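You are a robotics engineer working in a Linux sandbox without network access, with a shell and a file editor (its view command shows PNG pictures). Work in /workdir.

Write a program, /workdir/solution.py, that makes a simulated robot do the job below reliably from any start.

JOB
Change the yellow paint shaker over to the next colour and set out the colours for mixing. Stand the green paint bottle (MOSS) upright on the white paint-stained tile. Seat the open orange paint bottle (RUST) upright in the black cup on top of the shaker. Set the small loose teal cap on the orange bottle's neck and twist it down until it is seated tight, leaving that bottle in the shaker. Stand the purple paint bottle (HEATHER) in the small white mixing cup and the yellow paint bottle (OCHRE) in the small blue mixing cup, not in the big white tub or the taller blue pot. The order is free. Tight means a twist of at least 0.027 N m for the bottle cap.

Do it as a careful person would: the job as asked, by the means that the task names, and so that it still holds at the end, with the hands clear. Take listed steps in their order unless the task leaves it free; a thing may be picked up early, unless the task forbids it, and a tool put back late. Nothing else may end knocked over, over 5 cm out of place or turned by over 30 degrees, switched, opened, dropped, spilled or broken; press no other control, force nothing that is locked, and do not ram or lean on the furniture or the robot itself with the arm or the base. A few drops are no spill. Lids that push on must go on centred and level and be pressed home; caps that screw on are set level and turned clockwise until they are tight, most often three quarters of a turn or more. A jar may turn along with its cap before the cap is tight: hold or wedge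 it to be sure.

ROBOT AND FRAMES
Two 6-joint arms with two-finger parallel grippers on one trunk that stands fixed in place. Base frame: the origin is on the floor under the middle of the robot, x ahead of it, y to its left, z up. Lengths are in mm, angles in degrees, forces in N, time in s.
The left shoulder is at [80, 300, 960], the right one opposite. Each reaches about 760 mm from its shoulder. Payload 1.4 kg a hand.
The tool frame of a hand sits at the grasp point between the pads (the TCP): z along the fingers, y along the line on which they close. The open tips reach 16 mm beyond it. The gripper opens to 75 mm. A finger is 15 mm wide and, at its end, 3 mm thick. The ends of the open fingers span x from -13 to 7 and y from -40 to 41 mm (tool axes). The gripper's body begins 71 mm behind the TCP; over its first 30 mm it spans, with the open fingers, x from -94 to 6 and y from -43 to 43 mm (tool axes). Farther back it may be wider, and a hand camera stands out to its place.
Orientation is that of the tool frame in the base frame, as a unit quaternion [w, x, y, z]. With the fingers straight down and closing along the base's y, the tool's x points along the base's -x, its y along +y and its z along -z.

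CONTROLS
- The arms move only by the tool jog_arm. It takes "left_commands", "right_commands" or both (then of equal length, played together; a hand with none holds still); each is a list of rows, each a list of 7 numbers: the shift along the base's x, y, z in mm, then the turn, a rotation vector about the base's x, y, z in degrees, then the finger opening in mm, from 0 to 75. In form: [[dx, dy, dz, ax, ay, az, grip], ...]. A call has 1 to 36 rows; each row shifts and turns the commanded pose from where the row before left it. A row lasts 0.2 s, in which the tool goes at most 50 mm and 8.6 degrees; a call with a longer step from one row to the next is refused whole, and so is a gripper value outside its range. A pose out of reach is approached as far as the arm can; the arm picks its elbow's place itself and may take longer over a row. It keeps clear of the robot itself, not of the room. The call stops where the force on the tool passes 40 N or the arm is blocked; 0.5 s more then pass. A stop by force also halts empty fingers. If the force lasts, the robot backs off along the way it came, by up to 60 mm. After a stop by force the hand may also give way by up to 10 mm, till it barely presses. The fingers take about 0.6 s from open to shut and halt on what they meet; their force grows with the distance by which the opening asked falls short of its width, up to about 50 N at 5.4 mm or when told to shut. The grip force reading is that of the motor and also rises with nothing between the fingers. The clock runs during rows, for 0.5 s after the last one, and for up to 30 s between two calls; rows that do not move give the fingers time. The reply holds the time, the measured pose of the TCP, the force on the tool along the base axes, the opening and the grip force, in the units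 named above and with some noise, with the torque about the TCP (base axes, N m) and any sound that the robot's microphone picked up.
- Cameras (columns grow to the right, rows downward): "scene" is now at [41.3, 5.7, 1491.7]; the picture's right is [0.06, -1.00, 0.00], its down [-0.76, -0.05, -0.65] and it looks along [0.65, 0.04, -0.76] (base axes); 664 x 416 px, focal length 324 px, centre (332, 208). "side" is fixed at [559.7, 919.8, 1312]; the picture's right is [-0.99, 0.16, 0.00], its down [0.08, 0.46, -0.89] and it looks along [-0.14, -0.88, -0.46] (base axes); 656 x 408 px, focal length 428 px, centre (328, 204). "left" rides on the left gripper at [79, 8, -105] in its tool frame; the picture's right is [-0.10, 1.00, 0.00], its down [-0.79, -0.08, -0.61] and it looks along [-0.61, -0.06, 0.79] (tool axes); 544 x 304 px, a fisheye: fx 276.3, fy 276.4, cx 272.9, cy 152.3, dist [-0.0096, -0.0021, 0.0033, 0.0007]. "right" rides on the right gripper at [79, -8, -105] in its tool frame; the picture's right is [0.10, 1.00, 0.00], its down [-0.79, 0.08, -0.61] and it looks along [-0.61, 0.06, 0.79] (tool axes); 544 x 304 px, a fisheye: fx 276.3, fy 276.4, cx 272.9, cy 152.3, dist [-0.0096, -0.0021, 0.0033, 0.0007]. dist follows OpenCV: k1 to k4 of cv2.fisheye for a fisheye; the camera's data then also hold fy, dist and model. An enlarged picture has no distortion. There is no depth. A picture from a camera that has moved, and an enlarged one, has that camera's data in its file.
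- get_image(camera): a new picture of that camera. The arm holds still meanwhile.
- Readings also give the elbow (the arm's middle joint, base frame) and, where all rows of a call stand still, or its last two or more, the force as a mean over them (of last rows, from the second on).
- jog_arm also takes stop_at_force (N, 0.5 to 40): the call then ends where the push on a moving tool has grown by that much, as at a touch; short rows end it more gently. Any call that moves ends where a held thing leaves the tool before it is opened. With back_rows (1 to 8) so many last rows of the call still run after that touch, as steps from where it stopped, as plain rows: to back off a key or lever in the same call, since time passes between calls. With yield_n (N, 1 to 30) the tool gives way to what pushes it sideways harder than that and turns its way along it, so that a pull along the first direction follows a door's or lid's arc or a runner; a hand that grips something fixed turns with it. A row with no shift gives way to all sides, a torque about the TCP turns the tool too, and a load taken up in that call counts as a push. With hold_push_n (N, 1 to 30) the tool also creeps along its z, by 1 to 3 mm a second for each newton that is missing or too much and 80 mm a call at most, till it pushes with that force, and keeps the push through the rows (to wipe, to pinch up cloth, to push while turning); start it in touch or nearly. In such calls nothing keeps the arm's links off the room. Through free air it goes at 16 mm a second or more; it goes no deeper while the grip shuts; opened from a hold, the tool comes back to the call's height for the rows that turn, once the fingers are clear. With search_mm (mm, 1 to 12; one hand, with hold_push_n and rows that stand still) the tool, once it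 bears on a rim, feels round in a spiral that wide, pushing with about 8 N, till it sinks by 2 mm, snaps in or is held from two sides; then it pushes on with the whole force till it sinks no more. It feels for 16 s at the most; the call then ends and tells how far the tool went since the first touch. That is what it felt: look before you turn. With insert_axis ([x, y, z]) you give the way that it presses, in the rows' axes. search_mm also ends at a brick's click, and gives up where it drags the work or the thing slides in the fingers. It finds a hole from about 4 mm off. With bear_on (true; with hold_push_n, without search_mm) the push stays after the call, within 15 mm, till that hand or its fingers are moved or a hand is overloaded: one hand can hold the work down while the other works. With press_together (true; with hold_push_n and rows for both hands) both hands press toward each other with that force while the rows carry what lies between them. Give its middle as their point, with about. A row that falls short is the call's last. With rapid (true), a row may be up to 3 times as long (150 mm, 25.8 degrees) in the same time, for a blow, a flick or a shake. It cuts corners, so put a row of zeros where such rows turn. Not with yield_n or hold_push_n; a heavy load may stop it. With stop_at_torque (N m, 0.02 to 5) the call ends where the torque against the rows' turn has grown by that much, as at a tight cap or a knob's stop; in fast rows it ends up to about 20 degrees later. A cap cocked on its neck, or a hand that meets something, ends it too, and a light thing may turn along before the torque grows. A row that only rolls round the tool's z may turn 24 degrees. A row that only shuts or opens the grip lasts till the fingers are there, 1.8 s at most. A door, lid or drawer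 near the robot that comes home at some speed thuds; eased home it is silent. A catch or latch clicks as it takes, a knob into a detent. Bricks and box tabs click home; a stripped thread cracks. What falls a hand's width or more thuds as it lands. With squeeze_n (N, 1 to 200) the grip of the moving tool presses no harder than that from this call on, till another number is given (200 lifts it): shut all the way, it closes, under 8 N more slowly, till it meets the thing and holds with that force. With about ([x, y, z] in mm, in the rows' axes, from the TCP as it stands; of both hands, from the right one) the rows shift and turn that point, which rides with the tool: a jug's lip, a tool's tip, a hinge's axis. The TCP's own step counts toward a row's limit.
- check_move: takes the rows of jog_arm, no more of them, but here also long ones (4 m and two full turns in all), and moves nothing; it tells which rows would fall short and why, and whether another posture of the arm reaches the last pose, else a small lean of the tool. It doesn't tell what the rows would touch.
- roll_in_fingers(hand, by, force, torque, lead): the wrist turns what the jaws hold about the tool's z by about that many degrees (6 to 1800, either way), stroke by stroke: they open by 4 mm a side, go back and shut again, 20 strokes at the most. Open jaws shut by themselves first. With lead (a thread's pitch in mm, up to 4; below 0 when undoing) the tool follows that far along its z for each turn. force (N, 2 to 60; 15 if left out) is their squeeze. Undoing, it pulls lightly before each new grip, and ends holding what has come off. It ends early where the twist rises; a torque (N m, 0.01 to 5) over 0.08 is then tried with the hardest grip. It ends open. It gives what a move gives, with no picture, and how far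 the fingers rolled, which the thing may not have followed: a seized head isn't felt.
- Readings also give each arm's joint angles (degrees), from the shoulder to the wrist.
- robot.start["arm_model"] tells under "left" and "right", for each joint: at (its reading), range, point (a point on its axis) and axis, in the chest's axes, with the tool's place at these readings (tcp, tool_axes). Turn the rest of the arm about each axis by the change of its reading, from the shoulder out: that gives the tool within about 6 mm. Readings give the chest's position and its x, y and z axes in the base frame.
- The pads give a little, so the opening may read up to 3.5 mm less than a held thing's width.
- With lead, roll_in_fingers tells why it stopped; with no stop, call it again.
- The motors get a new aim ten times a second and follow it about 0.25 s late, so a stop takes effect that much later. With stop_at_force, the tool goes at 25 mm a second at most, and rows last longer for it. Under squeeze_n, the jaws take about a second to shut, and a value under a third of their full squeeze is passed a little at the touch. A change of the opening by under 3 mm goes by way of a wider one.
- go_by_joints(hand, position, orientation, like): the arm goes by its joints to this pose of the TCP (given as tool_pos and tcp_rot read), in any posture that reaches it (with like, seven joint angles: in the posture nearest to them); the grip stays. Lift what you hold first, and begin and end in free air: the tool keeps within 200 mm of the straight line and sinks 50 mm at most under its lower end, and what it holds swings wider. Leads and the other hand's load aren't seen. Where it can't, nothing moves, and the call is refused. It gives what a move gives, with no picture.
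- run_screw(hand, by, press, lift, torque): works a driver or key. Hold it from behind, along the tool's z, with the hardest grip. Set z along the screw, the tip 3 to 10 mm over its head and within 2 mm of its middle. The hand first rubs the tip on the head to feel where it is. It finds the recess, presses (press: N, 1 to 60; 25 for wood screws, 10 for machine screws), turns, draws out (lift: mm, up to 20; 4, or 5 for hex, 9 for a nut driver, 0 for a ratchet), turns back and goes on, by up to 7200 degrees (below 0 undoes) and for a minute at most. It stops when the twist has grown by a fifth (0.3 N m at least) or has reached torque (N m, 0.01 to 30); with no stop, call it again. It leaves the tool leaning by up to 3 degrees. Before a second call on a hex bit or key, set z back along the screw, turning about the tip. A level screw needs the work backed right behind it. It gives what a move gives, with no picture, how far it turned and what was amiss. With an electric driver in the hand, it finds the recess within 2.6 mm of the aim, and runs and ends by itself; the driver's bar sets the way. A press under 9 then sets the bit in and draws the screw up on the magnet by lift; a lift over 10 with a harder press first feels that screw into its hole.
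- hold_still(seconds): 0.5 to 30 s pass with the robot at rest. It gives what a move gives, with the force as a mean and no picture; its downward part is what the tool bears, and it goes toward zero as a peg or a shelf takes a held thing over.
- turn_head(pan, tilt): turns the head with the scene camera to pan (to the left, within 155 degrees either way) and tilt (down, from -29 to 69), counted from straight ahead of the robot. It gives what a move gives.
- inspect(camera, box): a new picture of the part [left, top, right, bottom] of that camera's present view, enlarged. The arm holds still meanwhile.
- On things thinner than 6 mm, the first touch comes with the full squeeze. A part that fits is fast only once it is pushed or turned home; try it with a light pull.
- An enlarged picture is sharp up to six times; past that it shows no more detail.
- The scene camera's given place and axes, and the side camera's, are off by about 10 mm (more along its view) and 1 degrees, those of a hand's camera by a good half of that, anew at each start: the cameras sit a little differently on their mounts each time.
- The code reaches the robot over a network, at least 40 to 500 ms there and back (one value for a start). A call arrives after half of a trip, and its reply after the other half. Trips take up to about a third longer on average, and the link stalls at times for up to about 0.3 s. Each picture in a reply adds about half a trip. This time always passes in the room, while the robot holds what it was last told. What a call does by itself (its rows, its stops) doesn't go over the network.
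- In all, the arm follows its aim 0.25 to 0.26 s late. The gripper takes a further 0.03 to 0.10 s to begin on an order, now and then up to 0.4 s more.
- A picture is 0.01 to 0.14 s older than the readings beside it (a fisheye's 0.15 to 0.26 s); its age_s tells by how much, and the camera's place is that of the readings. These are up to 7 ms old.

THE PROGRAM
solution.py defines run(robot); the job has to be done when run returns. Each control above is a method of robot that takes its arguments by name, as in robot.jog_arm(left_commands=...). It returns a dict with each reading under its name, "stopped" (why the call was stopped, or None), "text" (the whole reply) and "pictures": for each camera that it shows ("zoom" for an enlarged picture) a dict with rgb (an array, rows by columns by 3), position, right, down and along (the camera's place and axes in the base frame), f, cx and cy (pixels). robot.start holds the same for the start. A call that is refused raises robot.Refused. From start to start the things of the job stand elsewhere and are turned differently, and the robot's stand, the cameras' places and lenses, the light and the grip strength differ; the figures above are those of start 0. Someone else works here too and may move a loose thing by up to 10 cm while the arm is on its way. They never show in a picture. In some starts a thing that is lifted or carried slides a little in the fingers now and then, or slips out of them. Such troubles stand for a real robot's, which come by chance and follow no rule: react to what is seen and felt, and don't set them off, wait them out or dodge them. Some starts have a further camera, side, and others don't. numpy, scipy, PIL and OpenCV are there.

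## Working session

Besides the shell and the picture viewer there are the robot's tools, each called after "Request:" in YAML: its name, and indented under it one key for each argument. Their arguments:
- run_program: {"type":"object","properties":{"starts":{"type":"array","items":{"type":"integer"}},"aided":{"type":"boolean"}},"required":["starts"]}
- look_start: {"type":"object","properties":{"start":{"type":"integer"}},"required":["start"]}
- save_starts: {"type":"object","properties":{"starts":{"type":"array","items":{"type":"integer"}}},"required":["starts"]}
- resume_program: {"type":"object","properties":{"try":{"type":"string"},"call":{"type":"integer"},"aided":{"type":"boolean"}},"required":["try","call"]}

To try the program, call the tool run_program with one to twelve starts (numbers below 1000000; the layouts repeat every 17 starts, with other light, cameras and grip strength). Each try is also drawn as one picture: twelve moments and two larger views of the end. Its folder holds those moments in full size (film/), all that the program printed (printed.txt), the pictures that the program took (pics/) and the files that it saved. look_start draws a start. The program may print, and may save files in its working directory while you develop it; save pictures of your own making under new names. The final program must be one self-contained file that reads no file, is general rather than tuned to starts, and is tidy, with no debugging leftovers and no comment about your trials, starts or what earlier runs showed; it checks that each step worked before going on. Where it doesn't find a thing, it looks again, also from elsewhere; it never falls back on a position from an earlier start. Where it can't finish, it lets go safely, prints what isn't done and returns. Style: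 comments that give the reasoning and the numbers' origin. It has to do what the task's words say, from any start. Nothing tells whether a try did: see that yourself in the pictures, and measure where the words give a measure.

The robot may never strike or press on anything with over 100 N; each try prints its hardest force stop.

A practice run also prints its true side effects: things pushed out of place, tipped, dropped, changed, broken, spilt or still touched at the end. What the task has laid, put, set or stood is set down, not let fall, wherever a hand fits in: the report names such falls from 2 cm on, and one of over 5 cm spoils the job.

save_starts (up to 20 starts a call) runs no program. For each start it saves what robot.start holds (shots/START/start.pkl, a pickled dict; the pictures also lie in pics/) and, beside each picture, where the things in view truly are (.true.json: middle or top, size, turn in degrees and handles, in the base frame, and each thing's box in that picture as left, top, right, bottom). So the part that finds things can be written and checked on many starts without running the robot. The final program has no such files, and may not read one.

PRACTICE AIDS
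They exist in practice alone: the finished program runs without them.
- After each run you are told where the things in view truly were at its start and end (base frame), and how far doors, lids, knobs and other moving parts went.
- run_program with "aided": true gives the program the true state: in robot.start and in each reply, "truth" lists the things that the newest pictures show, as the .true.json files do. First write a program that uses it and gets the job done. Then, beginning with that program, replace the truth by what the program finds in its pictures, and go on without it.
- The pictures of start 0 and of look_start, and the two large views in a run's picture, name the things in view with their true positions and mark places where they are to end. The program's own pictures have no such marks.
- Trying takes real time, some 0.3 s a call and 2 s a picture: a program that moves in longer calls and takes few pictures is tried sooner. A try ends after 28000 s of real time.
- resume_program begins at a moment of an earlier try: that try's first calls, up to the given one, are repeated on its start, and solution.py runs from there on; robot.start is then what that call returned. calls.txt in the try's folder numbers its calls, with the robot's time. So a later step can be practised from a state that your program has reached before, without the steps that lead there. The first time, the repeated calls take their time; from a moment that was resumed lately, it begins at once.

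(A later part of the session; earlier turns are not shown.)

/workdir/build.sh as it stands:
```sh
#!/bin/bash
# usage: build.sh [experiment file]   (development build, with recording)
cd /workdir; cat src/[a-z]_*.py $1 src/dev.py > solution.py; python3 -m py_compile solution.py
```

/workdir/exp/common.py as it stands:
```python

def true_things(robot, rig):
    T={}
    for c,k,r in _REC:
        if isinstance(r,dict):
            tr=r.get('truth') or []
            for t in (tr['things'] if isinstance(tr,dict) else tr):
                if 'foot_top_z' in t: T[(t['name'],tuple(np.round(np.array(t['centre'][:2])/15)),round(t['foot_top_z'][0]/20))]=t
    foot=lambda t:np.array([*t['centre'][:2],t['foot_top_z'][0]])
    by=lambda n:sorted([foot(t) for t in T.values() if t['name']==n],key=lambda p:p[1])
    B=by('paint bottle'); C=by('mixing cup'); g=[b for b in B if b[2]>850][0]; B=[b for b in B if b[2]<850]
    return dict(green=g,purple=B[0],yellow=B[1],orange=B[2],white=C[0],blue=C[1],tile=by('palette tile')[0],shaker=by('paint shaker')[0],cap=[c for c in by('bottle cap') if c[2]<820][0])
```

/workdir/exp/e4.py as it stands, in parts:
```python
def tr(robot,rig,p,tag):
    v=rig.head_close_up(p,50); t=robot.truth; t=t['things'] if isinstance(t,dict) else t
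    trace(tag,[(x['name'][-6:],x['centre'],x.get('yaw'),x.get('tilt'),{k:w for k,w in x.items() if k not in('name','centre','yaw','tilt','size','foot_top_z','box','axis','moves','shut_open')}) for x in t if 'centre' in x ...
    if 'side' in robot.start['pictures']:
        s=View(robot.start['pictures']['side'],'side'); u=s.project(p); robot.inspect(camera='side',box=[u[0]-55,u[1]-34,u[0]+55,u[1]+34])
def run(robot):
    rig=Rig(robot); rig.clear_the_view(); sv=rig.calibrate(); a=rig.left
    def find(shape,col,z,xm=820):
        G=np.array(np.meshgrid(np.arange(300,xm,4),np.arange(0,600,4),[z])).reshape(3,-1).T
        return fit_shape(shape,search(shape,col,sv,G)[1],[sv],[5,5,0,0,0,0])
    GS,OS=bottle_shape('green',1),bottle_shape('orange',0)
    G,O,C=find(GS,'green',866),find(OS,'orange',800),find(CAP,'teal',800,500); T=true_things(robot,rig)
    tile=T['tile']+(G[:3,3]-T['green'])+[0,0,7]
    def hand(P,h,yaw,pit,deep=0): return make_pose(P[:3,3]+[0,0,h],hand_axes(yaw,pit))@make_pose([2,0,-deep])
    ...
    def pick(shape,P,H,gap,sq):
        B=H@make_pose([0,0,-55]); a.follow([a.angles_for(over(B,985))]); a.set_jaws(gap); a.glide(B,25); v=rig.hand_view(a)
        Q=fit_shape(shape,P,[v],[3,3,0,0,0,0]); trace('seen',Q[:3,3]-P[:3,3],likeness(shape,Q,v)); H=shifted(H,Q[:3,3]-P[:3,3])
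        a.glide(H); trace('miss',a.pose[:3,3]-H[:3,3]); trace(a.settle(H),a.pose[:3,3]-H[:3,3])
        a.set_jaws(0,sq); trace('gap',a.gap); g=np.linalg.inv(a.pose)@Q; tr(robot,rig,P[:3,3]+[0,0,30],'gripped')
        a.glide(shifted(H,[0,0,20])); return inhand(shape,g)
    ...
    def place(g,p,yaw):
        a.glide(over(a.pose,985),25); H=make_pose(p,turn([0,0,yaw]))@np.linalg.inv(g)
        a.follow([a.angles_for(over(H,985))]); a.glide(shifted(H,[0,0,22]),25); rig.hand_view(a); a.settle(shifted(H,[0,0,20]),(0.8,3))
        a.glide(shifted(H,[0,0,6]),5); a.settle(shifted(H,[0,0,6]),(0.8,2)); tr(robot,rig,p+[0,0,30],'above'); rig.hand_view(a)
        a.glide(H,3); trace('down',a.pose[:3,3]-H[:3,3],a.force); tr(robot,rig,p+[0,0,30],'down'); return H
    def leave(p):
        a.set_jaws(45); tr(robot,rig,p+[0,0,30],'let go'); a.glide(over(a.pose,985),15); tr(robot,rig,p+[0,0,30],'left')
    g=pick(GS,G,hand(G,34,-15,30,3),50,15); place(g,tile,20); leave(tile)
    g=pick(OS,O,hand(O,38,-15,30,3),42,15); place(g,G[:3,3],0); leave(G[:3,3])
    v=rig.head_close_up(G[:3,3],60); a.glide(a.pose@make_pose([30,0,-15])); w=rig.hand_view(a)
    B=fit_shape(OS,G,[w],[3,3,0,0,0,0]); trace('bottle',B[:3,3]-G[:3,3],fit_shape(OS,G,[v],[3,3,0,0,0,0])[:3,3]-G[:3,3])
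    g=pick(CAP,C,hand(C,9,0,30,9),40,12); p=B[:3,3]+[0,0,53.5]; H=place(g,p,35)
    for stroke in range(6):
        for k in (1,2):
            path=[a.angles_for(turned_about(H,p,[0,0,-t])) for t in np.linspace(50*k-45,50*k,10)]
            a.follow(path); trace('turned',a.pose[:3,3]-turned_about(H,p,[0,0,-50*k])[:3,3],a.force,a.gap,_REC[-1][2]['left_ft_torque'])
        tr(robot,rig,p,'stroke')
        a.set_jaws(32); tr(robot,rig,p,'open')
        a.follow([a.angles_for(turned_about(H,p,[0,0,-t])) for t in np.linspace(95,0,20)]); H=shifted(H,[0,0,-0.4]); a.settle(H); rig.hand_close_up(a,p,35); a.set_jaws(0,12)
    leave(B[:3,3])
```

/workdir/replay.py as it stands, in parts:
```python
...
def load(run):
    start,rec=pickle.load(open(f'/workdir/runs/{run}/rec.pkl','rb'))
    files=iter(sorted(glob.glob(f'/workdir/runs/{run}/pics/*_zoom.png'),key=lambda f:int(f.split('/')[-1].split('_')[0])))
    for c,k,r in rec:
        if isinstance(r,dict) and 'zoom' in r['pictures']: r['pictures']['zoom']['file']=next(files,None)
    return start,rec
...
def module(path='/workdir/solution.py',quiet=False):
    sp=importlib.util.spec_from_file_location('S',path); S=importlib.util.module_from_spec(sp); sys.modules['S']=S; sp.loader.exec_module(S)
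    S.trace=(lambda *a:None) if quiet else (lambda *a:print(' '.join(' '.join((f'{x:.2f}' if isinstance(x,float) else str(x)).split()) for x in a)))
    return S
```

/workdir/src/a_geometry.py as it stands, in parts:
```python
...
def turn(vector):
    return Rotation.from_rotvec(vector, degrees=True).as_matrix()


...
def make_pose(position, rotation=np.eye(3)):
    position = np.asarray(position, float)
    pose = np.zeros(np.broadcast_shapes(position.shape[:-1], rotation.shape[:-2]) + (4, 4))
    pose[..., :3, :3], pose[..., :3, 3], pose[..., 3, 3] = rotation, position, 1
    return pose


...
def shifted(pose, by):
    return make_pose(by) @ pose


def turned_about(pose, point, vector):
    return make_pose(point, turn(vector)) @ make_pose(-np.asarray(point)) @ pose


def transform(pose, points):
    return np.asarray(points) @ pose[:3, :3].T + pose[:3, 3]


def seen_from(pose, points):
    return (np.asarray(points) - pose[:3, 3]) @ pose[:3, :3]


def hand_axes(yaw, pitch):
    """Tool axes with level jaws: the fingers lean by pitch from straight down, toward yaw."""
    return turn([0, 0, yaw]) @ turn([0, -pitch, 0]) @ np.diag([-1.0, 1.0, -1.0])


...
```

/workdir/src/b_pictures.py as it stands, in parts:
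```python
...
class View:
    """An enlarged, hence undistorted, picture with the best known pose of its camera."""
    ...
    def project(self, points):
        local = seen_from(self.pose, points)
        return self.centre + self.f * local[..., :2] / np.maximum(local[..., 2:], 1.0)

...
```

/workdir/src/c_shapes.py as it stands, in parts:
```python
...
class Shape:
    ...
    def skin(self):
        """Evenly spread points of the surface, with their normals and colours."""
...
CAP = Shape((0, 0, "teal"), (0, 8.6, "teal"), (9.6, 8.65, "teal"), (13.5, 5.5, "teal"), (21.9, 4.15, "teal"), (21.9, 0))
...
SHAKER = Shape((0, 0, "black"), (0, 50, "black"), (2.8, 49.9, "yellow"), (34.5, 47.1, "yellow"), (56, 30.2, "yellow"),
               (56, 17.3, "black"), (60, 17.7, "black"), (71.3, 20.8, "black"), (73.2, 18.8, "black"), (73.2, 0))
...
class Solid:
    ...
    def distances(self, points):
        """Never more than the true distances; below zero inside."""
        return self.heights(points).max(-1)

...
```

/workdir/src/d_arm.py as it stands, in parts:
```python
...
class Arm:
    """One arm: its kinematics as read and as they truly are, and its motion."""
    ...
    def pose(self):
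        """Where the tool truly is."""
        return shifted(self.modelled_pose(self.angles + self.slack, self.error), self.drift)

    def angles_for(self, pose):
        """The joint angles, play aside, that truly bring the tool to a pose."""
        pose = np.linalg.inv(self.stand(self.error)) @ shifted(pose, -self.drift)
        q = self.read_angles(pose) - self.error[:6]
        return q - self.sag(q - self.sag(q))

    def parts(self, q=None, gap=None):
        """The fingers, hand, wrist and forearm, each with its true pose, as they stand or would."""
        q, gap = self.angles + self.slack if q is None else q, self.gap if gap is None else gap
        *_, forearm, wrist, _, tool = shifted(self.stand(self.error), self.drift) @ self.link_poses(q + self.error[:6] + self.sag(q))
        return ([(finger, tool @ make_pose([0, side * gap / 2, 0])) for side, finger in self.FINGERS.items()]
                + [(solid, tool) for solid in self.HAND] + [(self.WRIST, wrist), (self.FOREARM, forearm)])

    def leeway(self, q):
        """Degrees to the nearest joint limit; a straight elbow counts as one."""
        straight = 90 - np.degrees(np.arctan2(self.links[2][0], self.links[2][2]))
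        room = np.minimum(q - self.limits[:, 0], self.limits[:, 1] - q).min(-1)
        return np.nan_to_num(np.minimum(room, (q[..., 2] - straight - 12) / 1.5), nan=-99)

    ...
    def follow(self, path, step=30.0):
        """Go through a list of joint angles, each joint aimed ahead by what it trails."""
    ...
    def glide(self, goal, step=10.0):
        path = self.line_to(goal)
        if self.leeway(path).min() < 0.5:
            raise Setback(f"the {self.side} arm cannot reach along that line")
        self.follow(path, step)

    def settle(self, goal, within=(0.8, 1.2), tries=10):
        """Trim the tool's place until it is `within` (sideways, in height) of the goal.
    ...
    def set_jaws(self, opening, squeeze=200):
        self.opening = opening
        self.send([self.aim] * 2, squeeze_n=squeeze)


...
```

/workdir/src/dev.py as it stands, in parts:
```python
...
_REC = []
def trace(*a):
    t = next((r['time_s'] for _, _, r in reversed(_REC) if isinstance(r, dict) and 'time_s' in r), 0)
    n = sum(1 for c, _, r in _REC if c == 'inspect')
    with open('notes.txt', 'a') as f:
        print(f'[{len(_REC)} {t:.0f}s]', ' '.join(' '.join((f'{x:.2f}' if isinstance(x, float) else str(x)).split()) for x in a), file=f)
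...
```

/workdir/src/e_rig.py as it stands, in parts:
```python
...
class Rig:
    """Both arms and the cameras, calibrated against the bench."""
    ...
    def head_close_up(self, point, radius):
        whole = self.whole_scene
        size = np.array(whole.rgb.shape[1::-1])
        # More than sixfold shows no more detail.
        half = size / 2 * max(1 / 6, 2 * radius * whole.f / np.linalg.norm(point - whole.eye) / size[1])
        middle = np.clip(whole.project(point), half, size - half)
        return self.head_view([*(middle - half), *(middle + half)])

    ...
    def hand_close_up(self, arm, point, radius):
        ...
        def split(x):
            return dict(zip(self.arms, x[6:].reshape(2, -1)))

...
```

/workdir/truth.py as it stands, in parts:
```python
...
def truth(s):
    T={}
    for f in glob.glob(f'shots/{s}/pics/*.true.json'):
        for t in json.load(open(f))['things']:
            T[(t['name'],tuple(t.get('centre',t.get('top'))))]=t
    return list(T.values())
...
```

View /workdir/runs/009_start0/film.png

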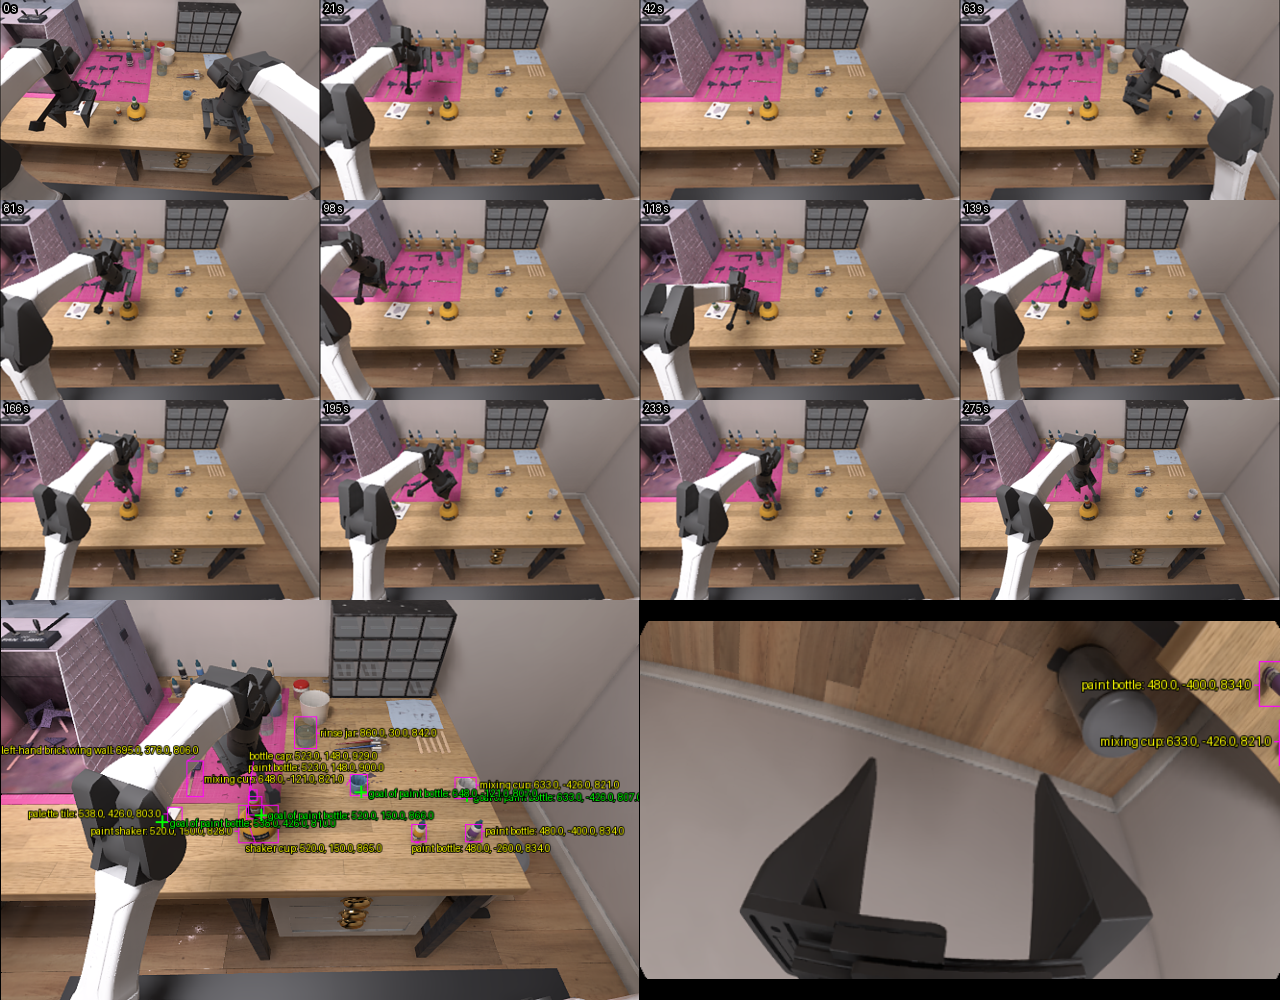

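```bash
cd /workdir && cat > t_two.py <<'EOF'
import replay,pickle,numpy as np,sys,types,itertools
S=replay.module(quiet=True); from S import *
rig=Rig(types.SimpleNamespace(start=pickle.load(open('shots/0/start.pkl','rb')))); L,R=rig.arms
def apart(A,B):
    pa=np.vstack([transform(p,s.rim) for s,p in A]); pb=np.vstack([transform(p,s.rim) for s,p in B])
    return min(min(s.distances(seen_from(p,pb)).min() for s,p in A),min(s.distances(seen_from(p,pa)).min() for s,p in B))
for xy in((520,200),(470,200),(520,150)):
    foot=np.array([*xy,866.]); sk=SHAKER.skin[0]+[*xy,800]
    azr=np.degrees(np.arctan2(*(foot-R.shoulder)[1::-1])); print(xy,azr)
    for pr,h,dy,deep in itertools.product((60,70,75,80),(20,25),(0,30),(6,10)):
        H=make_pose(foot+[0,0,h],hand_axes(azr+dy,pr))@make_pose([0,0,-deep]); q=R.angles_for(H)
        if R.leeway(q)<3: continue
        PR=R.parts(q,24); low=min(transform(p,s.rim)[:,2].min() for s,p in PR)-800; cs=min(s.distances(seen_from(p,sk)).min() for s,p in PR)
        if low<3: continue
        o=[]
        for pl in(30,45,60):
            row=[]
            for yaw in range(60,-121,-20):
                K=make_pose(foot+[0,0,59],hand_axes(yaw,pl))@make_pose([0,0,-7]); ql=L.angles_for(K)
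                row.append('  .' if L.leeway(ql)<3 else f'{min(apart(PR,L.parts(ql,g)) for g in (17,27)):3.0f}')
            o.append(''.join(row))
        if xy==(520,200) or (pr==70 and deep==10): print(pr,h,dy,deep,f'low {low:2.0f} shaker {cs:2.0f}','|'.join(o))
EOF
python3 t_two.py
```

```text
(520, 200) 47.39165313002898
60 20 0 6 low 52 shaker  3 -36-37-22-22-22-22-21-22  .  .|-25-31-23-22-22-21-17-17  .  .|-39-38-28-23-23-19-13-13  .  .
60 20 0 10 low 54 shaker  4 -35-37-23-23-23-20-18-22  .  .|-23-31-23-23-23-20-15-16  .  .|-39-38-25-23-23-18-12-12  .  .
60 20 30 6 low 52 shaker  4 -31-23-23-21-21-22-22-23  .  .|-23-23-23-22-19-17-17-14  .  .|-37-26-23-23-13-13-12-12  .  .
60 20 30 10 low 54 shaker  5 -30-23-23-22-18-21-23-21  .  .|-23-23-23-22-16-16-15-13  .  .|-38-24-22-21-13-13-10-10  .  .
60 25 0 6 low 57 shaker  7 -35-38-22-23-22-23-22-23  .  .|-25-29-24-23-22-22-18-18  .  .|-39-37-27-23-23-19-13-13  .  .
60 25 0 10 low 59 shaker  7 -35-36-23-23-22-21-20-22  .  .|-25-29-23-23-23-22-16-16  .  .|-39-37-27-22-21-19-13-13  .  .
60 25 30 6 low 57 shaker  6 -30-23-23-23-22-22-22-22  .  .|-24-23-22-22-20-18-17-13  .  .|-36-26-22-23-16-13-12-13  .  .
60 25 30 10 low 59 shaker  9 -28-23-23-21-19-23-23-23  .  .|-23-23-23-22-19-16-16-13  .  .|-38-24-21-20-16-13-10-11  .  .
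70 20 0 6 low 27 shaker  4 -30-37-19-20-17-12-12-13  .  .|-31-32-23-23-21-13-13-11  .  .|-25-30-23-23-18-13-12 -7  .  .
70 20 0 10 low 28 shaker  4 -30-37-18-19-16-13-13-12  .  .|-31-32-23-23-21-13-11 -9  .  .|-25-30-23-23-18-12-10 -6  .  .
70 20 30 6 low 27 shaker  3 -29-19-19-12-13-12-14-12  .  .|-25-23-21-17-13-11-10 -8  .  .|-27-23-23-13-13 -9 -6 -6  .  .
70 20 30 10 low 28 shaker  6 -27-19-18-12-12-12-13-11  .  .|-23-22-21-18-12 -9 -8 -7  .  .|-26-23-21-13-13 -8 -6 -4  .  .
70 25 0 6 low 32 shaker  8 -30-37-20-23-18-13-13-13  .  .|-27-29-23-23-23-13-13-12  .  .|-29-32-23-23-18-13-12 -8  .  .
70 25 0 10 low 33 shaker  8 -30-37-17-19-16-13-13-13  .  .|-27-29-22-22-22-14-12 -9  .  .|-29-32-23-22-20-12-10 -6  .  .
70 25 30 6 low 32 shaker  7 -29-22-21-15-13-13-14-13  .  .|-22-23-22-20-12-12-10 -9  .  .|-30-23-21-14-13 -9 -6 -6  .  .
70 25 30 10 low 33 shaker  8 -27-18-17-14-13-13-14-13  .  .|-23-22-23-18-13-10 -9 -8  .  .|-30-23-23-14-13 -8 -6 -5  .  .
75 20 0 6 low 15 shaker  5 -31-32-12-13-12-12-11 -9  .  .|-31-36-22-22-17-13 -9 -7  .  .|-22-29-23-23-14-12 -9 -6  .  .
75 20 0 10 low 16 shaker  5 -30-32-12-11-13-13 -9 -8  .  .|-30-35-20-21-16-12 -8 -5  .  .|-19-29-23-22-16-12 -7 -5  .  .
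75 20 30 6 low 15 shaker  4 -23-13-12-12-11 -9 -8-10  .  .|-24-23-18-13-12 -7 -6 -5  .  .|-23-23-21-13-11 -8 -6 -5  .  .
75 20 30 10 low 16 shaker  6 -22-12-11-13-10-10 -6-10  .  .|-23-21-18-12-10 -6 -5 -4  .  .|-23-23-22-12 -9 -6 -4 -3  .  .
75 25 0 6 low 20 shaker  7 -30-34-14-16-12-13-12 -9  .  .|-31-36-23-23-19-13-10 -7  .  .|-21-29-23-22-16-13 -9 -6  .  .
75 25 0 10 low 21 shaker  9 -30-32-12-12-13-13-10-10  .  .|-30-32-22-23-20-13 -9 -6  .  .|-19-29-22-23-18-12 -8 -5  .  .
75 25 30 6 low 20 shaker  8 -24-16-15-13-13-10 -9-11  .  .|-24-22-21-15-13 -8 -7 -6  .  .|-22-23-23-13-11 -8 -6 -5  .  .
75 25 30 10 low 21 shaker  8 -22-13-12-13-10-11 -7-11  .  .|-22-22-21-15-12 -7 -5 -4  .  .|-22-23-21-12-10 -7 -5 -4  .  .
80 20 0 6 low  4 shaker  5 -22-22-11 -6-11-11 -7 -5  .  .|-28-38-18-18-14-11 -8 -5  .  .|-20-28-23-22-13-11 -7 -5  .  .
80 20 0 10 low  4 shaker  5 -22-22 -9 -5-10 -8 -5 -3  .  .|-28-38-15-14-14 -9 -6 -3  .  .|-22-28-23-23-12 -9 -5 -3  .  .
80 20 30 6 low  4 shaker  5 -16 -9 -9-12 -8 -6 -5 -6  .  .|-25-19-14-12 -8 -5 -4 -3  .  .|-22-22-19-13 -9 -5 -3 -2  .  .
80 20 30 10 low  4 shaker  5 -15 -7 -7-11 -6 -4 -3 -4  .  .|-22-15-13-11 -7 -5 -3 -3  .  .|-23-23-20-13 -8 -5 -3 -2  .  .
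80 25 0 6 low  9 shaker  9 -25-25-13 -9-13-10 -8 -6  .  .|-29-38-19-19-16-12 -8 -6  .  .|-21-28-23-23-13-12 -7 -5  .  .
80 25 0 10 low  9 shaker  9 -24-24-10 -7-11 -9 -7 -5  .  .|-28-36-19-17-17-10 -6 -4  .  .|-23-28-23-23-13-10 -6 -4  .  .
80 25 30 6 low  9 shaker  9 -17-10 -9-12 -9 -7 -5 -7  .  .|-24-19-16-12 -9 -6 -5 -4  .  .|-22-23-21-13 -9 -7 -5 -4  .  .
80 25 30 10 low  9 shaker  9 -15 -8 -8-12 -7 -5 -4 -5  .  .|-22-19-16-11 -7 -5 -4 -3  .  .|-22-23-20-13 -8 -5 -3 -2  .  .
(470, 200) 50.65386527867969
70 20 0 10 low 28 shaker  4 -38-35-18-19-15-12-13-12-12  .|-32-32-22-22-20-13-10 -9 -6  .|-25-24-23-22-17-13 -9 -5  .  .
70 20 30 10 low 28 shaker  5 -19-19-18-13-13-12-12-11-12  .|-22-22-21-15-13 -9 -8 -7 -6  .|-30-23-21-13-12 -7 -6 -5  .  .
70 25 0 10 low 33 shaker  9 -37-34-18-18-14-13-13-13-13  .|-27-27-23-23-22-13-11 -9 -6  .|-26-25-23-22-17-13 -9 -6  .  .
70 25 30 10 low 33 shaker  8 -19-19-17-13-12-13-14-13-13  .|-22-22-22-16-12-10 -9 -7 -7  .|-34-23-22-12-12 -7 -7 -5  .  .
(520, 150) 44.37676536036097
70 20 0 10 low 28 shaker  4 -24-33-17-19-17-13-12-12  .  .|-24-32-23-23-22-12-12 -9  .  .|-23-28-23-23-19-12-11 -7  .  .
70 20 30 10 low 28 shaker  6 -34-18-18-13-12-13-12-11  .  .|-28-22-21-19-13-10 -8 -7  .  .|-30-23-21-13-13 -8 -5 -5  .  .
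70 25 0 10 low 33 shaker  9 -24-38-17-19-17-14-12-13  .  .|-24-28-23-22-23-15-13-10  .  .|-23-33-23-23-21-12-11 -7  .  .
70 25 30 10 low 33 shaker  8 -34-18-18-14-13-13-13-12  .  .|-24-22-22-20-13-11 -9 -8  .  .|-34-23-22-15-12 -9 -5 -5  .  .
```

```bash
cd /workdir && cat > t_two.py <<'EOF'
import replay,pickle,numpy as np,sys,types,itertools
S=replay.module(quiet=True); from S import *
rig=Rig(types.SimpleNamespace(start=pickle.load(open('shots/0/start.pkl','rb')))); L,R=rig.arms
def apart(A,B):
    pa=np.vstack([transform(p,s.rim) for s,p in A]); pb=np.vstack([transform(p,s.rim) for s,p in B])
    return min(min(s.distances(seen_from(p,pb)).min() for s,p in A),min(s.distances(seen_from(p,pa)).min() for s,p in B))
for xy in((520,200),(520,150)):
    foot=np.array([*xy,866.]); sk=SHAKER.skin[0]+[*xy,800]; print(xy)
    for tilt,yr in itertools.product((0,8,15),(70,80,90,100)):
        pr=76; B=make_pose(foot+[0,0,12*np.sin(np.radians(tilt))],turn(turn([0,0,yr])@[0,tilt,0]))
        H=B@make_pose([0,0,17],hand_axes(yr,pr+tilt))@make_pose([0,0,-11]); q=R.angles_for(H)
        if R.leeway(q)<2: continue
        PR=R.parts(q,24); low=min(transform(p,s.rim)[:,2].min() for s,p in PR)-800; cs=min(s.distances(seen_from(p,sk)).min() for s,p in PR)
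        o=[]
        for pl in(30,40,50):
            row=[]
            for yaw in range(10,-111,-10):
                K=B@make_pose([0,0,58],hand_axes(yaw,pl))@make_pose([2,0,-12.5]); ql=L.angles_for(K)
                row.append('  .' if L.leeway(ql)<2 else f'{min(apart(PR,L.parts(ql,g)) for g in (17,25)):3.0f}')
            o.append(''.join(row))
        print(f'{tilt:2} {yr:3} lee {R.leeway(q):2.0f} low {low:2.0f} shaker {cs:2.0f}','|'.join(o))
EOF
python3 t_two.py
```

```text
(520, 200)
 0  70 lee 33 low 11 shaker  3 -12-11-12 -8 -5 -4 -3 -2 -2 -2 -2  .  .|-13-13-12 -8 -6 -4 -3 -2 -2 -1 -1  .  .|-16-13-13 -9 -6 -5 -4 -3 -2 -1 -0  .  .
 0  80 lee 28 low 11 shaker  4 -11-12 -8 -5 -4 -3 -2 -2 -2 -2  1  .  .|-13-12 -8 -6 -4 -3 -2 -2 -1 -1  1  .  .|-13-13 -9 -6 -5 -4 -3 -2 -1 -0  2  .  .
 0  90 lee 19 low 11 shaker  3 -12 -8 -5 -4 -3 -2 -2 -2 -2  1  3  .  .|-12 -8 -6 -4 -3 -2 -2 -1 -1  1  4  .  .|-13 -9 -6 -5 -4 -3 -2 -1 -0  2  4  .  .
 8  70 lee 32 low 12 shaker  3  -4 -3 -2 -1 -0  1  1  2  3  3  .  .  .|-11 -9 -4 -2 -1  0  0  1  3  3  .  .  .|-12-11 -7 -4 -2 -1  1  1  2  3  .  .  .
 8  80 lee 27 low 12 shaker  3  -3 -2 -1 -0  1  1  2  3  3  4  6  .  .| -9 -4 -2 -1  0  0  1  3  3  5  7  .  .|-11 -7 -4 -2 -1  1  1  2  3  5  7  .  .
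 8  90 lee 18 low 12 shaker  4  -2 -1 -0  1  1  2  3  3  4  6  9  .  .| -4 -2 -1  0  0  1  3  3  5  7  9  .  .| -7 -4 -2 -1  1  1  2  3  5  7 10  .  .
15  70 lee 32 low 13 shaker  4   4  4  3  3  4  3  4  5  6  6  .  .  .| -1  1  2  3  3  3  4  5  6  7  .  .  .| -9 -4  0  2  2  3  3  4  6  7  .  .  .
15  80 lee 26 low 13 shaker  4   4  3  3  4  3  5  5  6  6  9  .  .  .|  1  2  3  3  3  4  5  6  7 10  .  .  .| -4  0  2  2  3  3  4  6  7  9  .  .  .
15  90 lee 18 low 13 shaker  4   3  3  4  3  5  5  6  6  9 11 12  .  .|  2  3  3  3  4  5  6  7 10 11 14  .  .|  0  2  2  3  3  4  6  7  9 11  .  .  .
(520, 150)
 0  70 lee 41 low 11 shaker  3 -12-11-12 -8 -5 -4 -3 -2 -2 -2 -2  .  .|-13-13-12 -8 -6 -4 -3 -2 -2 -1 -1  .  .|-16-13-13 -9 -6 -5 -4 -3 -2 -1 -0  .  .
 0  80 lee 36 low 11 shaker  4 -11-12 -8 -5 -4 -3 -2 -2 -2 -2  1  .  .|-13-12 -8 -6 -4 -3 -2 -2 -1 -1  1  .  .|-13-13 -9 -6 -5 -4 -3 -2 -1 -0  2  .  .
 0  90 lee 29 low 11 shaker  3 -12 -8 -5 -4 -3 -2 -2 -2 -2  1  3  .  .|-12 -8 -6 -4 -3 -2 -2 -1 -1  1  4  .  .|-13 -9 -6 -5 -4 -2 -2 -1 -0  2  4  .  .
 0 100 lee 16 low 11 shaker  2  -8 -5 -4 -3 -2 -1 -2 -2  1  3  1  .  .| -8 -6 -4 -3 -2 -2 -1 -1  1  4  1  .  .| -9 -6 -5 -4 -2 -2 -1 -0  2  4  2  .  .
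 8  70 lee 41 low 12 shaker  3  -4 -3 -2 -1 -0  1  1  2  3  3  4  .  .|-11 -9 -4 -2 -1  0  0  1  3  3  5  .  .|-12-11 -7 -4 -2 -1  1  1  2  3  5  .  .
 8  80 lee 36 low 12 shaker  3  -3 -2 -1 -0  1  1  2  3  3  4  6  .  .| -9 -4 -2 -1  0  0  1  3  3  5  7  .  .|-11 -7 -4 -2 -1  1  1  2  3  5  7  .  .
 8  90 lee 28 low 12 shaker  4  -2 -1 -0  1  1  2  3  3  4  6  9  6  .| -4 -2 -1  0  0  1  3  3  5  7  9  .  .| -7 -4 -2 -1  1  1  2  3  5  7 10  .  .
 8 100 lee 16 low 12 shaker  4  -1 -0  1  1  2  3  3  4  6  9  6  4  .| -2 -1  0  0  1  3  3  5  7  9  7  5  .| -4 -2 -1  1  1  2  3  5  7 10  7  .  .
15  70 lee 40 low 13 shaker  4   4  4  3  3  4  3  4  5  6  6  .  .  .| -1  1  2  3  3  3  4  5  6  7 10  .  .| -9 -4  0  2  2  3  3  4  6  7  9  .  .
15  80 lee 35 low 13 shaker  4   4  3  3  4  3  5  5  6  6  9 11  .  .|  1  2  3  3  3  4  5  6  7 10 11  .  .| -4  0  2  2  3  3  4  6  7  9 11  .  .
15  90 lee 28 low 13 shaker  4   3  3  4  3  5  5  6  6  9 11 12 11  .|  2  3  3  3  4  5  6  7 10 11 14  .  .|  0  2  2  3  3  4  6  7  9 11 14  .  .
15 100 lee 16 low 13 shaker  5   3  4  3  5  5  6  6  9 11 12 11  9  .|  3  3  3  4  5  6  7 10 11 14 11 10  .|  2  2  3  3  4  6  7  9 11 14 11  .  .
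```

```bash
cd /workdir && python3 - <<'EOF'
s=open('exp/e4.py').read()
a=s.index("def tr("); b=s.index("def run(")
s='''def tr(robot,rig,p,tag):
    v=rig.head_close_up(p,50); t=robot.truth; t=t['things'] if isinstance(t,dict) else t
    if 'side' in robot.start['pictures']:
        s=View(robot.start['pictures']['side'],'side'); u=s.project(p); robot.inspect(camera='side',box=[u[0]-55,u[1]-34,u[0]+55,u[1]+34])
        t=t+(robot.truth['things'] if isinstance(robot.truth,dict) else robot.truth)
    t={x['name']:x for x in t if 'centre' in x and np.linalg.norm(np.array(x['centre'])-p)<75}
    o=[f"{n[-3:]} {np.array(t[n]['centre']).astype(int)} y{t[n]['yaw']:.0f} t{t[n]['tilt']}" for n in('paint bottle','bottle cap') if n in t]
    if len(o)==2: o.append('rel %d'%((t['bottle cap']['yaw']-t['paint bottle']['yaw'])%360))
    trace(tag,*o,'cup',t.get('shaker cup',{}).get('now'))
'''+s[b:]
a=s.index("    g=pick(CAP")
head=s[:a]
open('exp/head4.py','w').write(head)
open('exp/e5.py','w').write('''    g=pick(CAP,C,hand(C,9,0,40,9),40,12); p=B[:3,3]+[0,0,53.5]; H=place(g,p,25)
    for stroke,down in enumerate((2,2,2,2,1,1,2,2)):
        H=shifted(H,[0,0,-0.3])
        K=shifted(H,[0,0,-1-stroke]); a.glide(K,3); trace('pressed',a.pose[:3,3]-H[:3,3],a.force,_REC[-1][2]['text'].split('head pan')[-1][25:]); tr(robot,rig,p,'pressed')
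        for k in (1,2):
            path=[a.angles_for(turned_about(K,p,[0,0,-t])) for t in np.linspace(45*k-40,45*k,10)]
            a.follow(path); trace('turned',a.pose[:3,3]-turned_about(H,p,[0,0,-45*k])[:3,3],a.force,a.gap,_REC[-1][2]['left_ft_torque']); tr(robot,rig,p,'stroke')
        a.glide(turned_about(H,p,[0,0,-90]),3); a.settle(turned_about(H,p,[0,0,-90]),tries=3)
        a.set_jaws(32); tr(robot,rig,p,'open')
        a.follow([a.angles_for(turned_about(H,p,[0,0,-t])) for t in np.linspace(85,0,20)]); a.settle(H); rig.hand_close_up(a,p,35); a.set_jaws(0,15)
    for up in (4,8,12,16):
        a.set_jaws(32); a.glide(shifted(H,[0,0,up])); a.settle(shifted(H,[0,0,up])); a.set_jaws(0,8); trace('up',up,a.gap,a.pose[2,3]); tr(robot,rig,p,'nose')
    leave(B[:3,3])
''')
EOF
./build.sh "exp/common.py exp/head4.py exp/e5.py"
```

```text
(no output)
```

Request:
run_program:
  starts: [0]
  aided: true

```text
start 0: the program ran to its end; ended at 402 s after 397 calls; force stops 0; side effects: none; picture: runs/010_start0/film.png
truly, at the start (base frame, mm): paint bottle middle [520.0, 150.0, 900.0], turned -90.0 degrees; palette tile middle [538.0, 426.0, 803.0], turned -11.0 degrees; paint bottle middle [512.0, 240.0, 834.0], turned -106.0 degrees; paint shaker cup top [520.0, 150.0, 866.0], turned -90.0 degrees; paint bottle middle [480.0, -400.0, 834.0], turned -90.0 degrees; mixing cup middle [633.0, -426.0, 821.0], turned 66.0 degrees; paint bottle middle [480.0, -260.0, 834.0], turned -90.0 degrees; mixing cup middle [648.0, -121.0, 821.0], turned 20.0 degrees; bottle cap middle [480.0, -260.0, 863.0], turned -90.0 degrees; bottle cap middle [460.0, 250.0, 811.0], turned -90.0 degrees; bottle cap middle [520.0, 150.0, 929.0], turned -90.0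 degrees; shaker cup middle [520.0, 150.0, 865.0], slid to -0.0 (shut 0.0, open 4.0); paint shaker middle [520.0, 150.0, 828.0], turned -90.0 degrees; bottle cap middle [480.0, -400.0, 863.0], turned -90.0 degrees
truly, at the end (base frame, mm): paint bottle middle [544.0, 426.0, 841.0], turned -71.0 degrees; palette tile middle [538.0, 426.0, 803.0], turned -11.0 degrees; paint bottle middle [519.0, 150.0, 900.0], turned -1.0 degrees; paint shaker cup top [520.0, 150.0, 866.0], turned -90.0 degrees; paint bottle middle [480.0, -400.0, 834.0], turned -90.0 degrees; mixing cup middle [633.0, -426.0, 821.0], turned 66.0 degrees; paint bottle middle [480.0, -260.0, 834.0], turned -90.0 degrees; mixing cup middle [648.0, -121.0, 821.0], turned 20.0 degrees; bottle cap middle [519.0, 150.0, 929.0], turned -40.0 degrees; shaker cup middle [520.0, 150.0, 865.0], slid to -0.0 (shut 0.0, open 4.0); paint shaker middle [520.0, 150.0, 828.0], turned -90.0 degrees; bottle cap middle [544.0, 426.0, 870.0], turned -71.0 degrees; flat paintbrush middle [755.0, 210.0, 806.0], turned 86.0 degrees; left-hand brick wing wall middle [695.0, 376.0, 806.0], turned -87.0 degrees; rinse jar middle [860.0, 30.0, 842.0], turned -90.0 degrees; right-hand brick wing wall middle [690.0, 445.0, 806.0], turned -93.0 degrees
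truly, parts that move: shaker cup slides from 0 (shut) to 4 (open) mm: -0 at the start, -0 to 2.6 on the way, -0 at the end
```

```bash
cd /workdir && tail -n +36 runs/010_start0/notes.txt | cut -c1-170
```

```text
[126 153s] reg left [ 1.38 -1.06 2.16] [ 2.04 -0.26 2.76]
[126 153s] seen [0.05 0.07 0. ] [0.67]
[127 156s] miss [-2.09 1.48 2.33]
[137 164s] False [-1.78 1.16 1.72]
[138 166s] gap 17.00
[140 166s] gripped cap [463 251 811] y-90 t0 cup None
[142 168s] in hand [1.54 0.58 0.56] [-0.58 0.25 -0.13] [0.73] 17.00
[146 174s] reg left [-1.61 0.33 -2.43] [0.5 0.27 0.33]
[150 177s] above tle [520 150 900] y-106 t0 cap [520 149 937] y-65 t1 rel 41 cup None
[151 177s] reg left [ 0.2 -0.45 0.39] [0.81 0.16 0.72]
[152 179s] down [ 1.15 -1.11 1.31] [0.6 0. 2.2]
[154 179s] down tle [521 150 900] y-106 t1 cap [522 149 933] y-65 t1 rel 41 cup None
[155 180s] pressed [ 1.26 -0.37 1.61] [1. 0.5 1.9] 
[157 180s] pressed tle [521 150 900] y-106 t1 cap [522 149 933] y-65 t1 rel 41 cup 0.20
[158 183s] turned [ 1.48 -0.47 1.59] [ 2.9 -1.5 0.6] 17.00 [-0.03, -0.01, 0.07]
[160 183s] stroke tle [521 150 900] y-107 t0 cap [523 148 933] y-110 t0 rel 357 cup -0.00
[161 186s] turned [ 1.69 -0.52 1.24] [-5.4 0.4 0.7] 17.00 [0.04, 0.0, 0.06]
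[163 186s] stroke tle [521 150 900] y-111 t1 cap [522 147 933] y-155 t1 rel 316 cup 0.60
[170 191s] open tle [521 150 900] y-111 t0 cap [522 148 933] y-155 t1 rel 316 cup -0.00
[176 200s] pressed [-0.02 0.35 -1.2 ] [ 6.3 -3.6 2.2] 
[178 200s] pressed tle [521 150 900] y-111 t0 cap [521 150 931] y-154 t0 rel 317 cup -0.00
[179 203s] turned [ 0.73 0.32 -1.74] [ 4.4 -2.3 1.8] 16.90 [0.04, 0.1, 0.05]
[181 203s] stroke tle [523 148 900] y-127 t1 cap [522 148 931] y161 t1 rel 288 cup -0.00
[182 205s] turned [ 1.37 0.56 -1.65] [-7. 0.3 0.3] 16.90 [0.02, -0.06, 0.09]
[184 205s] stroke tle [522 147 901] y-137 t1 cap [521 148 930] y116 t1 rel 253 cup -0.00
[190 210s] open tle [521 148 900] y-137 t0 cap [521 148 930] y116 t0 rel 253 cup -0.00
[197 220s] pressed [-0.2 -0.16 -1.48] [ 1.8 -0.4 3. ] 
[199 220s] pressed tle [520 149 900] y-137 t0 cap [520 149 930] y116 t0 rel 253 cup 0.50
[200 222s] turned [ 0.04 0.41 -1.57] [-2.7 0.2 0.3] 17.00 [0.02, -0.02, 0.15]
[202 222s] stroke tle [520 149 900] y-139 t0 cap [520 149 930] y71 t0 rel 210 cup -0.00
[203 225s] turned [ 0.88 -0.14 -1.47] [-4.9 0.2 -1. ] 17.00 [0.01, -0.02, 0.08]
[205 225s] stroke tle [521 148 900] y-143 t0 cap [520 148 929] y26 t1 rel 169 cup 0.40
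[209 228s] open tle [521 148 900] y-143 t0 cap [521 148 930] y26 t0 rel 169 cup -0.00
[217 238s] pressed [-0.3 -0.18 -1.89] [-3.9 2.5 1.7] 
[219 238s] pressed tle [521 149 899] y-143 t1 cap [520 149 929] y26 t1 rel 169 cup 1.10
[220 241s] turned [ 0.33 0.12 -1.36] [ 2.8 -1.5 1.7] 16.90 [0.04, 0.08, 0.08]
[222 241s] stroke tle [521 149 900] y-144 t0 cap [521 149 929] y-18 t0 rel 126 cup 0.20
[223 244s] turned [ 0.89 -0.33 -1.91] [-5. 1.1 0.3] 16.90 [0.04, -0.04, 0.04]
[225 244s] stroke tle [521 148 900] y-149 t1 cap [521 148 929] y-63 t1 rel 86 cup 0.90
[229 246s] open tle [520 148 900] y-149 t0 cap [520 148 929] y-63 t0 rel 86 cup -0.00
[236 256s] pressed [ 1.12 -0.65 -2.1 ] [1.3 0. 3.5] 
[238 256s] pressed tle [520 148 899] y-149 t0 cap [521 148 927] y-63 t0 rel 86 cup 1.80
[239 259s] turned [ 1.88 0.04 -1.17] [ 3.4 -2.4 2.9] 17.00 [-0.02, 0.11, 0.08]
[241 259s] stroke tle [522 149 900] y-157 t0 cap [522 149 929] y-107 t0 rel 50 cup 0.40
[242 262s] turned [ 2.61 -0.7 -1.64] [-6.4 0.6 0.3] 17.00 [-0.01, 0.0, 0.12]
[244 262s] stroke tle [523 149 900] y-165 t1 cap [522 148 928] y-153 t1 rel 12 cup 0.70
[251 268s] open tle [521 150 900] y-165 t0 cap [521 150 929] y-152 t0 rel 13 cup -0.00
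[260 279s] pressed [ 0.44 0.15 -3.53] [-3.3 2.8 2.7] 
[262 279s] pressed tle [521 149 899] y-165 t0 cap [521 149 927] y-152 t1 rel 13 cup 1.70
[263 282s] turned [ 1.87 0.64 -2.43] [ 2.6 -1.1 2. ] 16.80 [0.06, 0.11, 0.08]
[265 282s] stroke tle [523 149 900] y-174 t1 cap [523 149 928] y163 t1 rel 337 cup 0.60
[266 285s] turned [ 2.46 1.15 -3.1 ] [-5.7 0.2 0.5] 16.80 [0.04, -0.02, 0.1]
[268 285s] stroke tle [523 150 899] y152 t2 cap [522 149 927] y119 t2 rel 327 cup 1.60
[275 290s] open tle [522 150 900] y152 t0 cap [522 150 929] y118 t0 rel 326 cup -0.00
[281 299s] pressed [ 0.29 0.74 -3.08] [0. 0.3 4.9] 
[283 299s] pressed tle [522 150 898] y152 t1 cap [522 151 927] y119 t1 rel 327 cup 1.90
[284 302s] turned [ 2.57 2.61 -2.23] [ 2.7 -0.8 2.5] 16.90 [0.06, 0.12, 0.1]
[286 302s] stroke tle [524 152 900] y110 t3 cap [526 151 928] y76 t3 rel 326 cup 1.40
[287 305s] turned [ 4.44 -1.84 -0.69] [ 1.4 -1.6 2.7] 16.70 [0.07, 0.06, 0.11]
[289 305s] stroke tle [524 148 901] y69 t9 cap [525 144 929] y36 t9 rel 327 cup 0.70
[296 310s] open tle [521 150 902] y69 t7 cap [521 146 930] y36 t7 rel 327 cup -0.00
[310 326s] REPLY heard click
[310 326s] pressed [ 0.8 0.27 -5.49] [ 0.5 -1.2 4.4] : click
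[312 326s] pressed tle [523 149 898] y76 t1 cap [523 150 926] y42 t1 rel 326 cup 2.60
[313 329s] turned [ 1.54 3.09 -3.79] [ 1.2 -0.3 2.6] 16.40 [0.06, 0.11, 0.12]
[315 329s] stroke tle [523 152 899] y32 t2 cap [524 151 927] y-2 t2 rel 326 cup 1.50
[316 331s] turned [ 2.66 1.07 -3.24] [-6.7 0.8 0.9] 16.40 [0.02, 0.0, 0.11]
[318 331s] stroke tle [523 150 899] y-8 t3 cap [523 148 928] y-47 t3 rel 321 cup 1.50
[325 337s] open tle [519 151 900] y-9 t0 cap [519 151 929] y-47 t0 rel 322 cup -0.00
[345 360s] up 4 15.90 936.65
[347 360s] nose tle [519 150 900] y-5 t0 cap [520 150 929] y-43 t0 rel 322 cup -0.00
[359 372s] up 8 15.70 941.22
[361 372s] nose tle [519 149 901] y-5 t2 cap [519 149 929] y-43 t2 rel 322 cup -0.00
[374 385s] up 12 11.70 945.29
[376 385s] nose tle [519 150 900] y-2 t1 cap [520 150 928] y-41 t1 rel 321 cup 0.30
[389 398s] up 16 7.90 947.63
[391 398s] nose tle [519 150 899] y-1 t1 cap [519 149 927] y-40 t1 rel 321 cup 1.70
[394 400s] let go tle [519 150 900] y-1 t0 cap [519 150 929] y-40 t0 rel 321 cup -0.00
[397 402s] left tle [519 150 900] y-1 t0 cap [519 150 929] y-40 t0 rel 321 cup -0.00
```

```bash
cd /workdir && cat > t_two.py <<'EOF'
import replay,pickle,numpy as np,sys,types,itertools
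from scipy.spatial import cKDTree
S=replay.module(quiet=True); from S import *
rig=Rig(types.SimpleNamespace(start=pickle.load(open('shots/0/start.pkl','rb')))); L,R=rig.arms
def cloud(sol,box,st):
    G=np.array(np.meshgrid(*[np.arange(a,b+.01,st) for a,b in box])).reshape(3,-1).T; d=sol.distances(G); return G[(d<=0.01)&(d>-st*1.1)]
F=cloud(Arm.FINGERS[1],[(-94.5,6.5),(0,27),(-68,16)],1.0)
Fc=F[F[:,0]>=np.interp(F[:,2],[-52,-41,-29,16],[-94,-70,-50,-6.5])]
Bd=cloud(Arm.HAND[0],[(-94,6),(-43,43),(-108,-62)],2.0)
def hand(F,g): return np.vstack([F+[0,g/2,0],(F+[0,g/2,0])*[1,-1,1],Bd])
foot=np.array([520,200,866.])
yaws=range(0,-121,-15); print(list(yaws))
for tilt,yr,pr in((0,88,76),(0,88,79),(8,88,76)):
    B=make_pose(foot+[0,0,12*np.sin(np.radians(tilt))],turn(turn([0,0,yr])@[0,tilt,0]))
    H=B@make_pose([0,0,17],hand_axes(yr,pr+tilt))@make_pose([0,0,-11]); trees=[cKDTree(transform(H,hand(f,24))) for f in (F,Fc)]; print('tilt',tilt,'pitch',pr)
    for pl,h in((30,59.5),(45,60),(60,60),(75,60),(90,59),(60,70),(90,70)):
        o=[]
        for t,f in zip(trees,(F,Fc)):
            row=''
            for yaw in yaws:
                K=B@make_pose([0,0,h],hand_axes(yaw,pl))@make_pose([0,0,-11]); ql=L.angles_for(K)
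                row+='   .' if L.leeway(ql)<2 else f'{min(t.query(transform(K,hand(f,g)[::2]),distance_upper_bound=25)[0].min() for g in ((17,25) if h<65 else (9,17))):4.0f}'
            o.append(row)
        print(pl,h,' |'.join(o))
EOF
python3 t_two.py
```

```text
[0, -15, -30, -45, -60, -75, -90, -105, -120]
tilt 0 pitch 76
30 59.5    0   0   0   0   0   0   1   .   . |   0   1   1   2   1   3   7   .   .
45 60    0   0   0   0   0   0   2   .   . |   0   1   2   2   3   5   8   .   .
60 60    0   0   0   0   0   1   4   .   . |   0   0   1   2   3   6   9   .   .
75 60    0   0   0   0   0   0   .   .   . |   0   0   1   1   2   4   .   .   .
90 59    0   0   0   0   0   0   .   .   . |   0   0   0   1   2   3   .   .   .
60 70    0   1   3   5   5   6   8   .   . |   2   8   9   9  10  12  14   .   .
90 70    0   0   1   4   4   5   .   .   . |   0   4   8   9   9  10   .   .   .
tilt 0 pitch 79
30 59.5    0   0   0   0   1   0   3   .   . |   1   3   3   4   4   6   9   .   .
45 60    0   0   0   0   1   2   4   .   . |   0   2   3   3   5   7  10   .   .
60 60    0   0   0   0   0   3   6   .   . |   0   2   3   3   5   8  11   .   .
75 60    0   0   0   0   0   2   .   .   . |   0   0   2   3   3   6   .   .   .
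90 59    0   0   0   0   0   1   .   .   . |   0   0   1   3   3   5   .   .   .
60 70    0   3   6   7   7   9  11   .   . |   5  10  11  11  12  14  16   .   .
90 70    0   0   4   6   7   7   .   .   . |   0   6  10  11  11  12   .   .   .
tilt 8 pitch 76
30 59.5    1   1   2   3   3   4   7   .   . |   7   6   5   7   8   9  12   .   .
45 60    0   1   2   2   4   5   8   .   . |   6   5   6   6   9  11  14   .   .
60 60    0   0   2   2   3   6   .   .   . |   3   5   6   6   7  10   .   .   .
75 60    0   0   1   1   2   5   .   .   . |   0   4   5   6   6   9   .   .   .
90 59    0   .   .   .   .   .   .   .   . |   0   .   .   .   .   .   .   .   .
60 70    4   8   9  10  10  12   .   .   . |  11  14  15  15  16  17   .   .   .
90 70    0   3   .   .   .   .   .   .   . |   3  10   .   .   .   .   .   .   .
```

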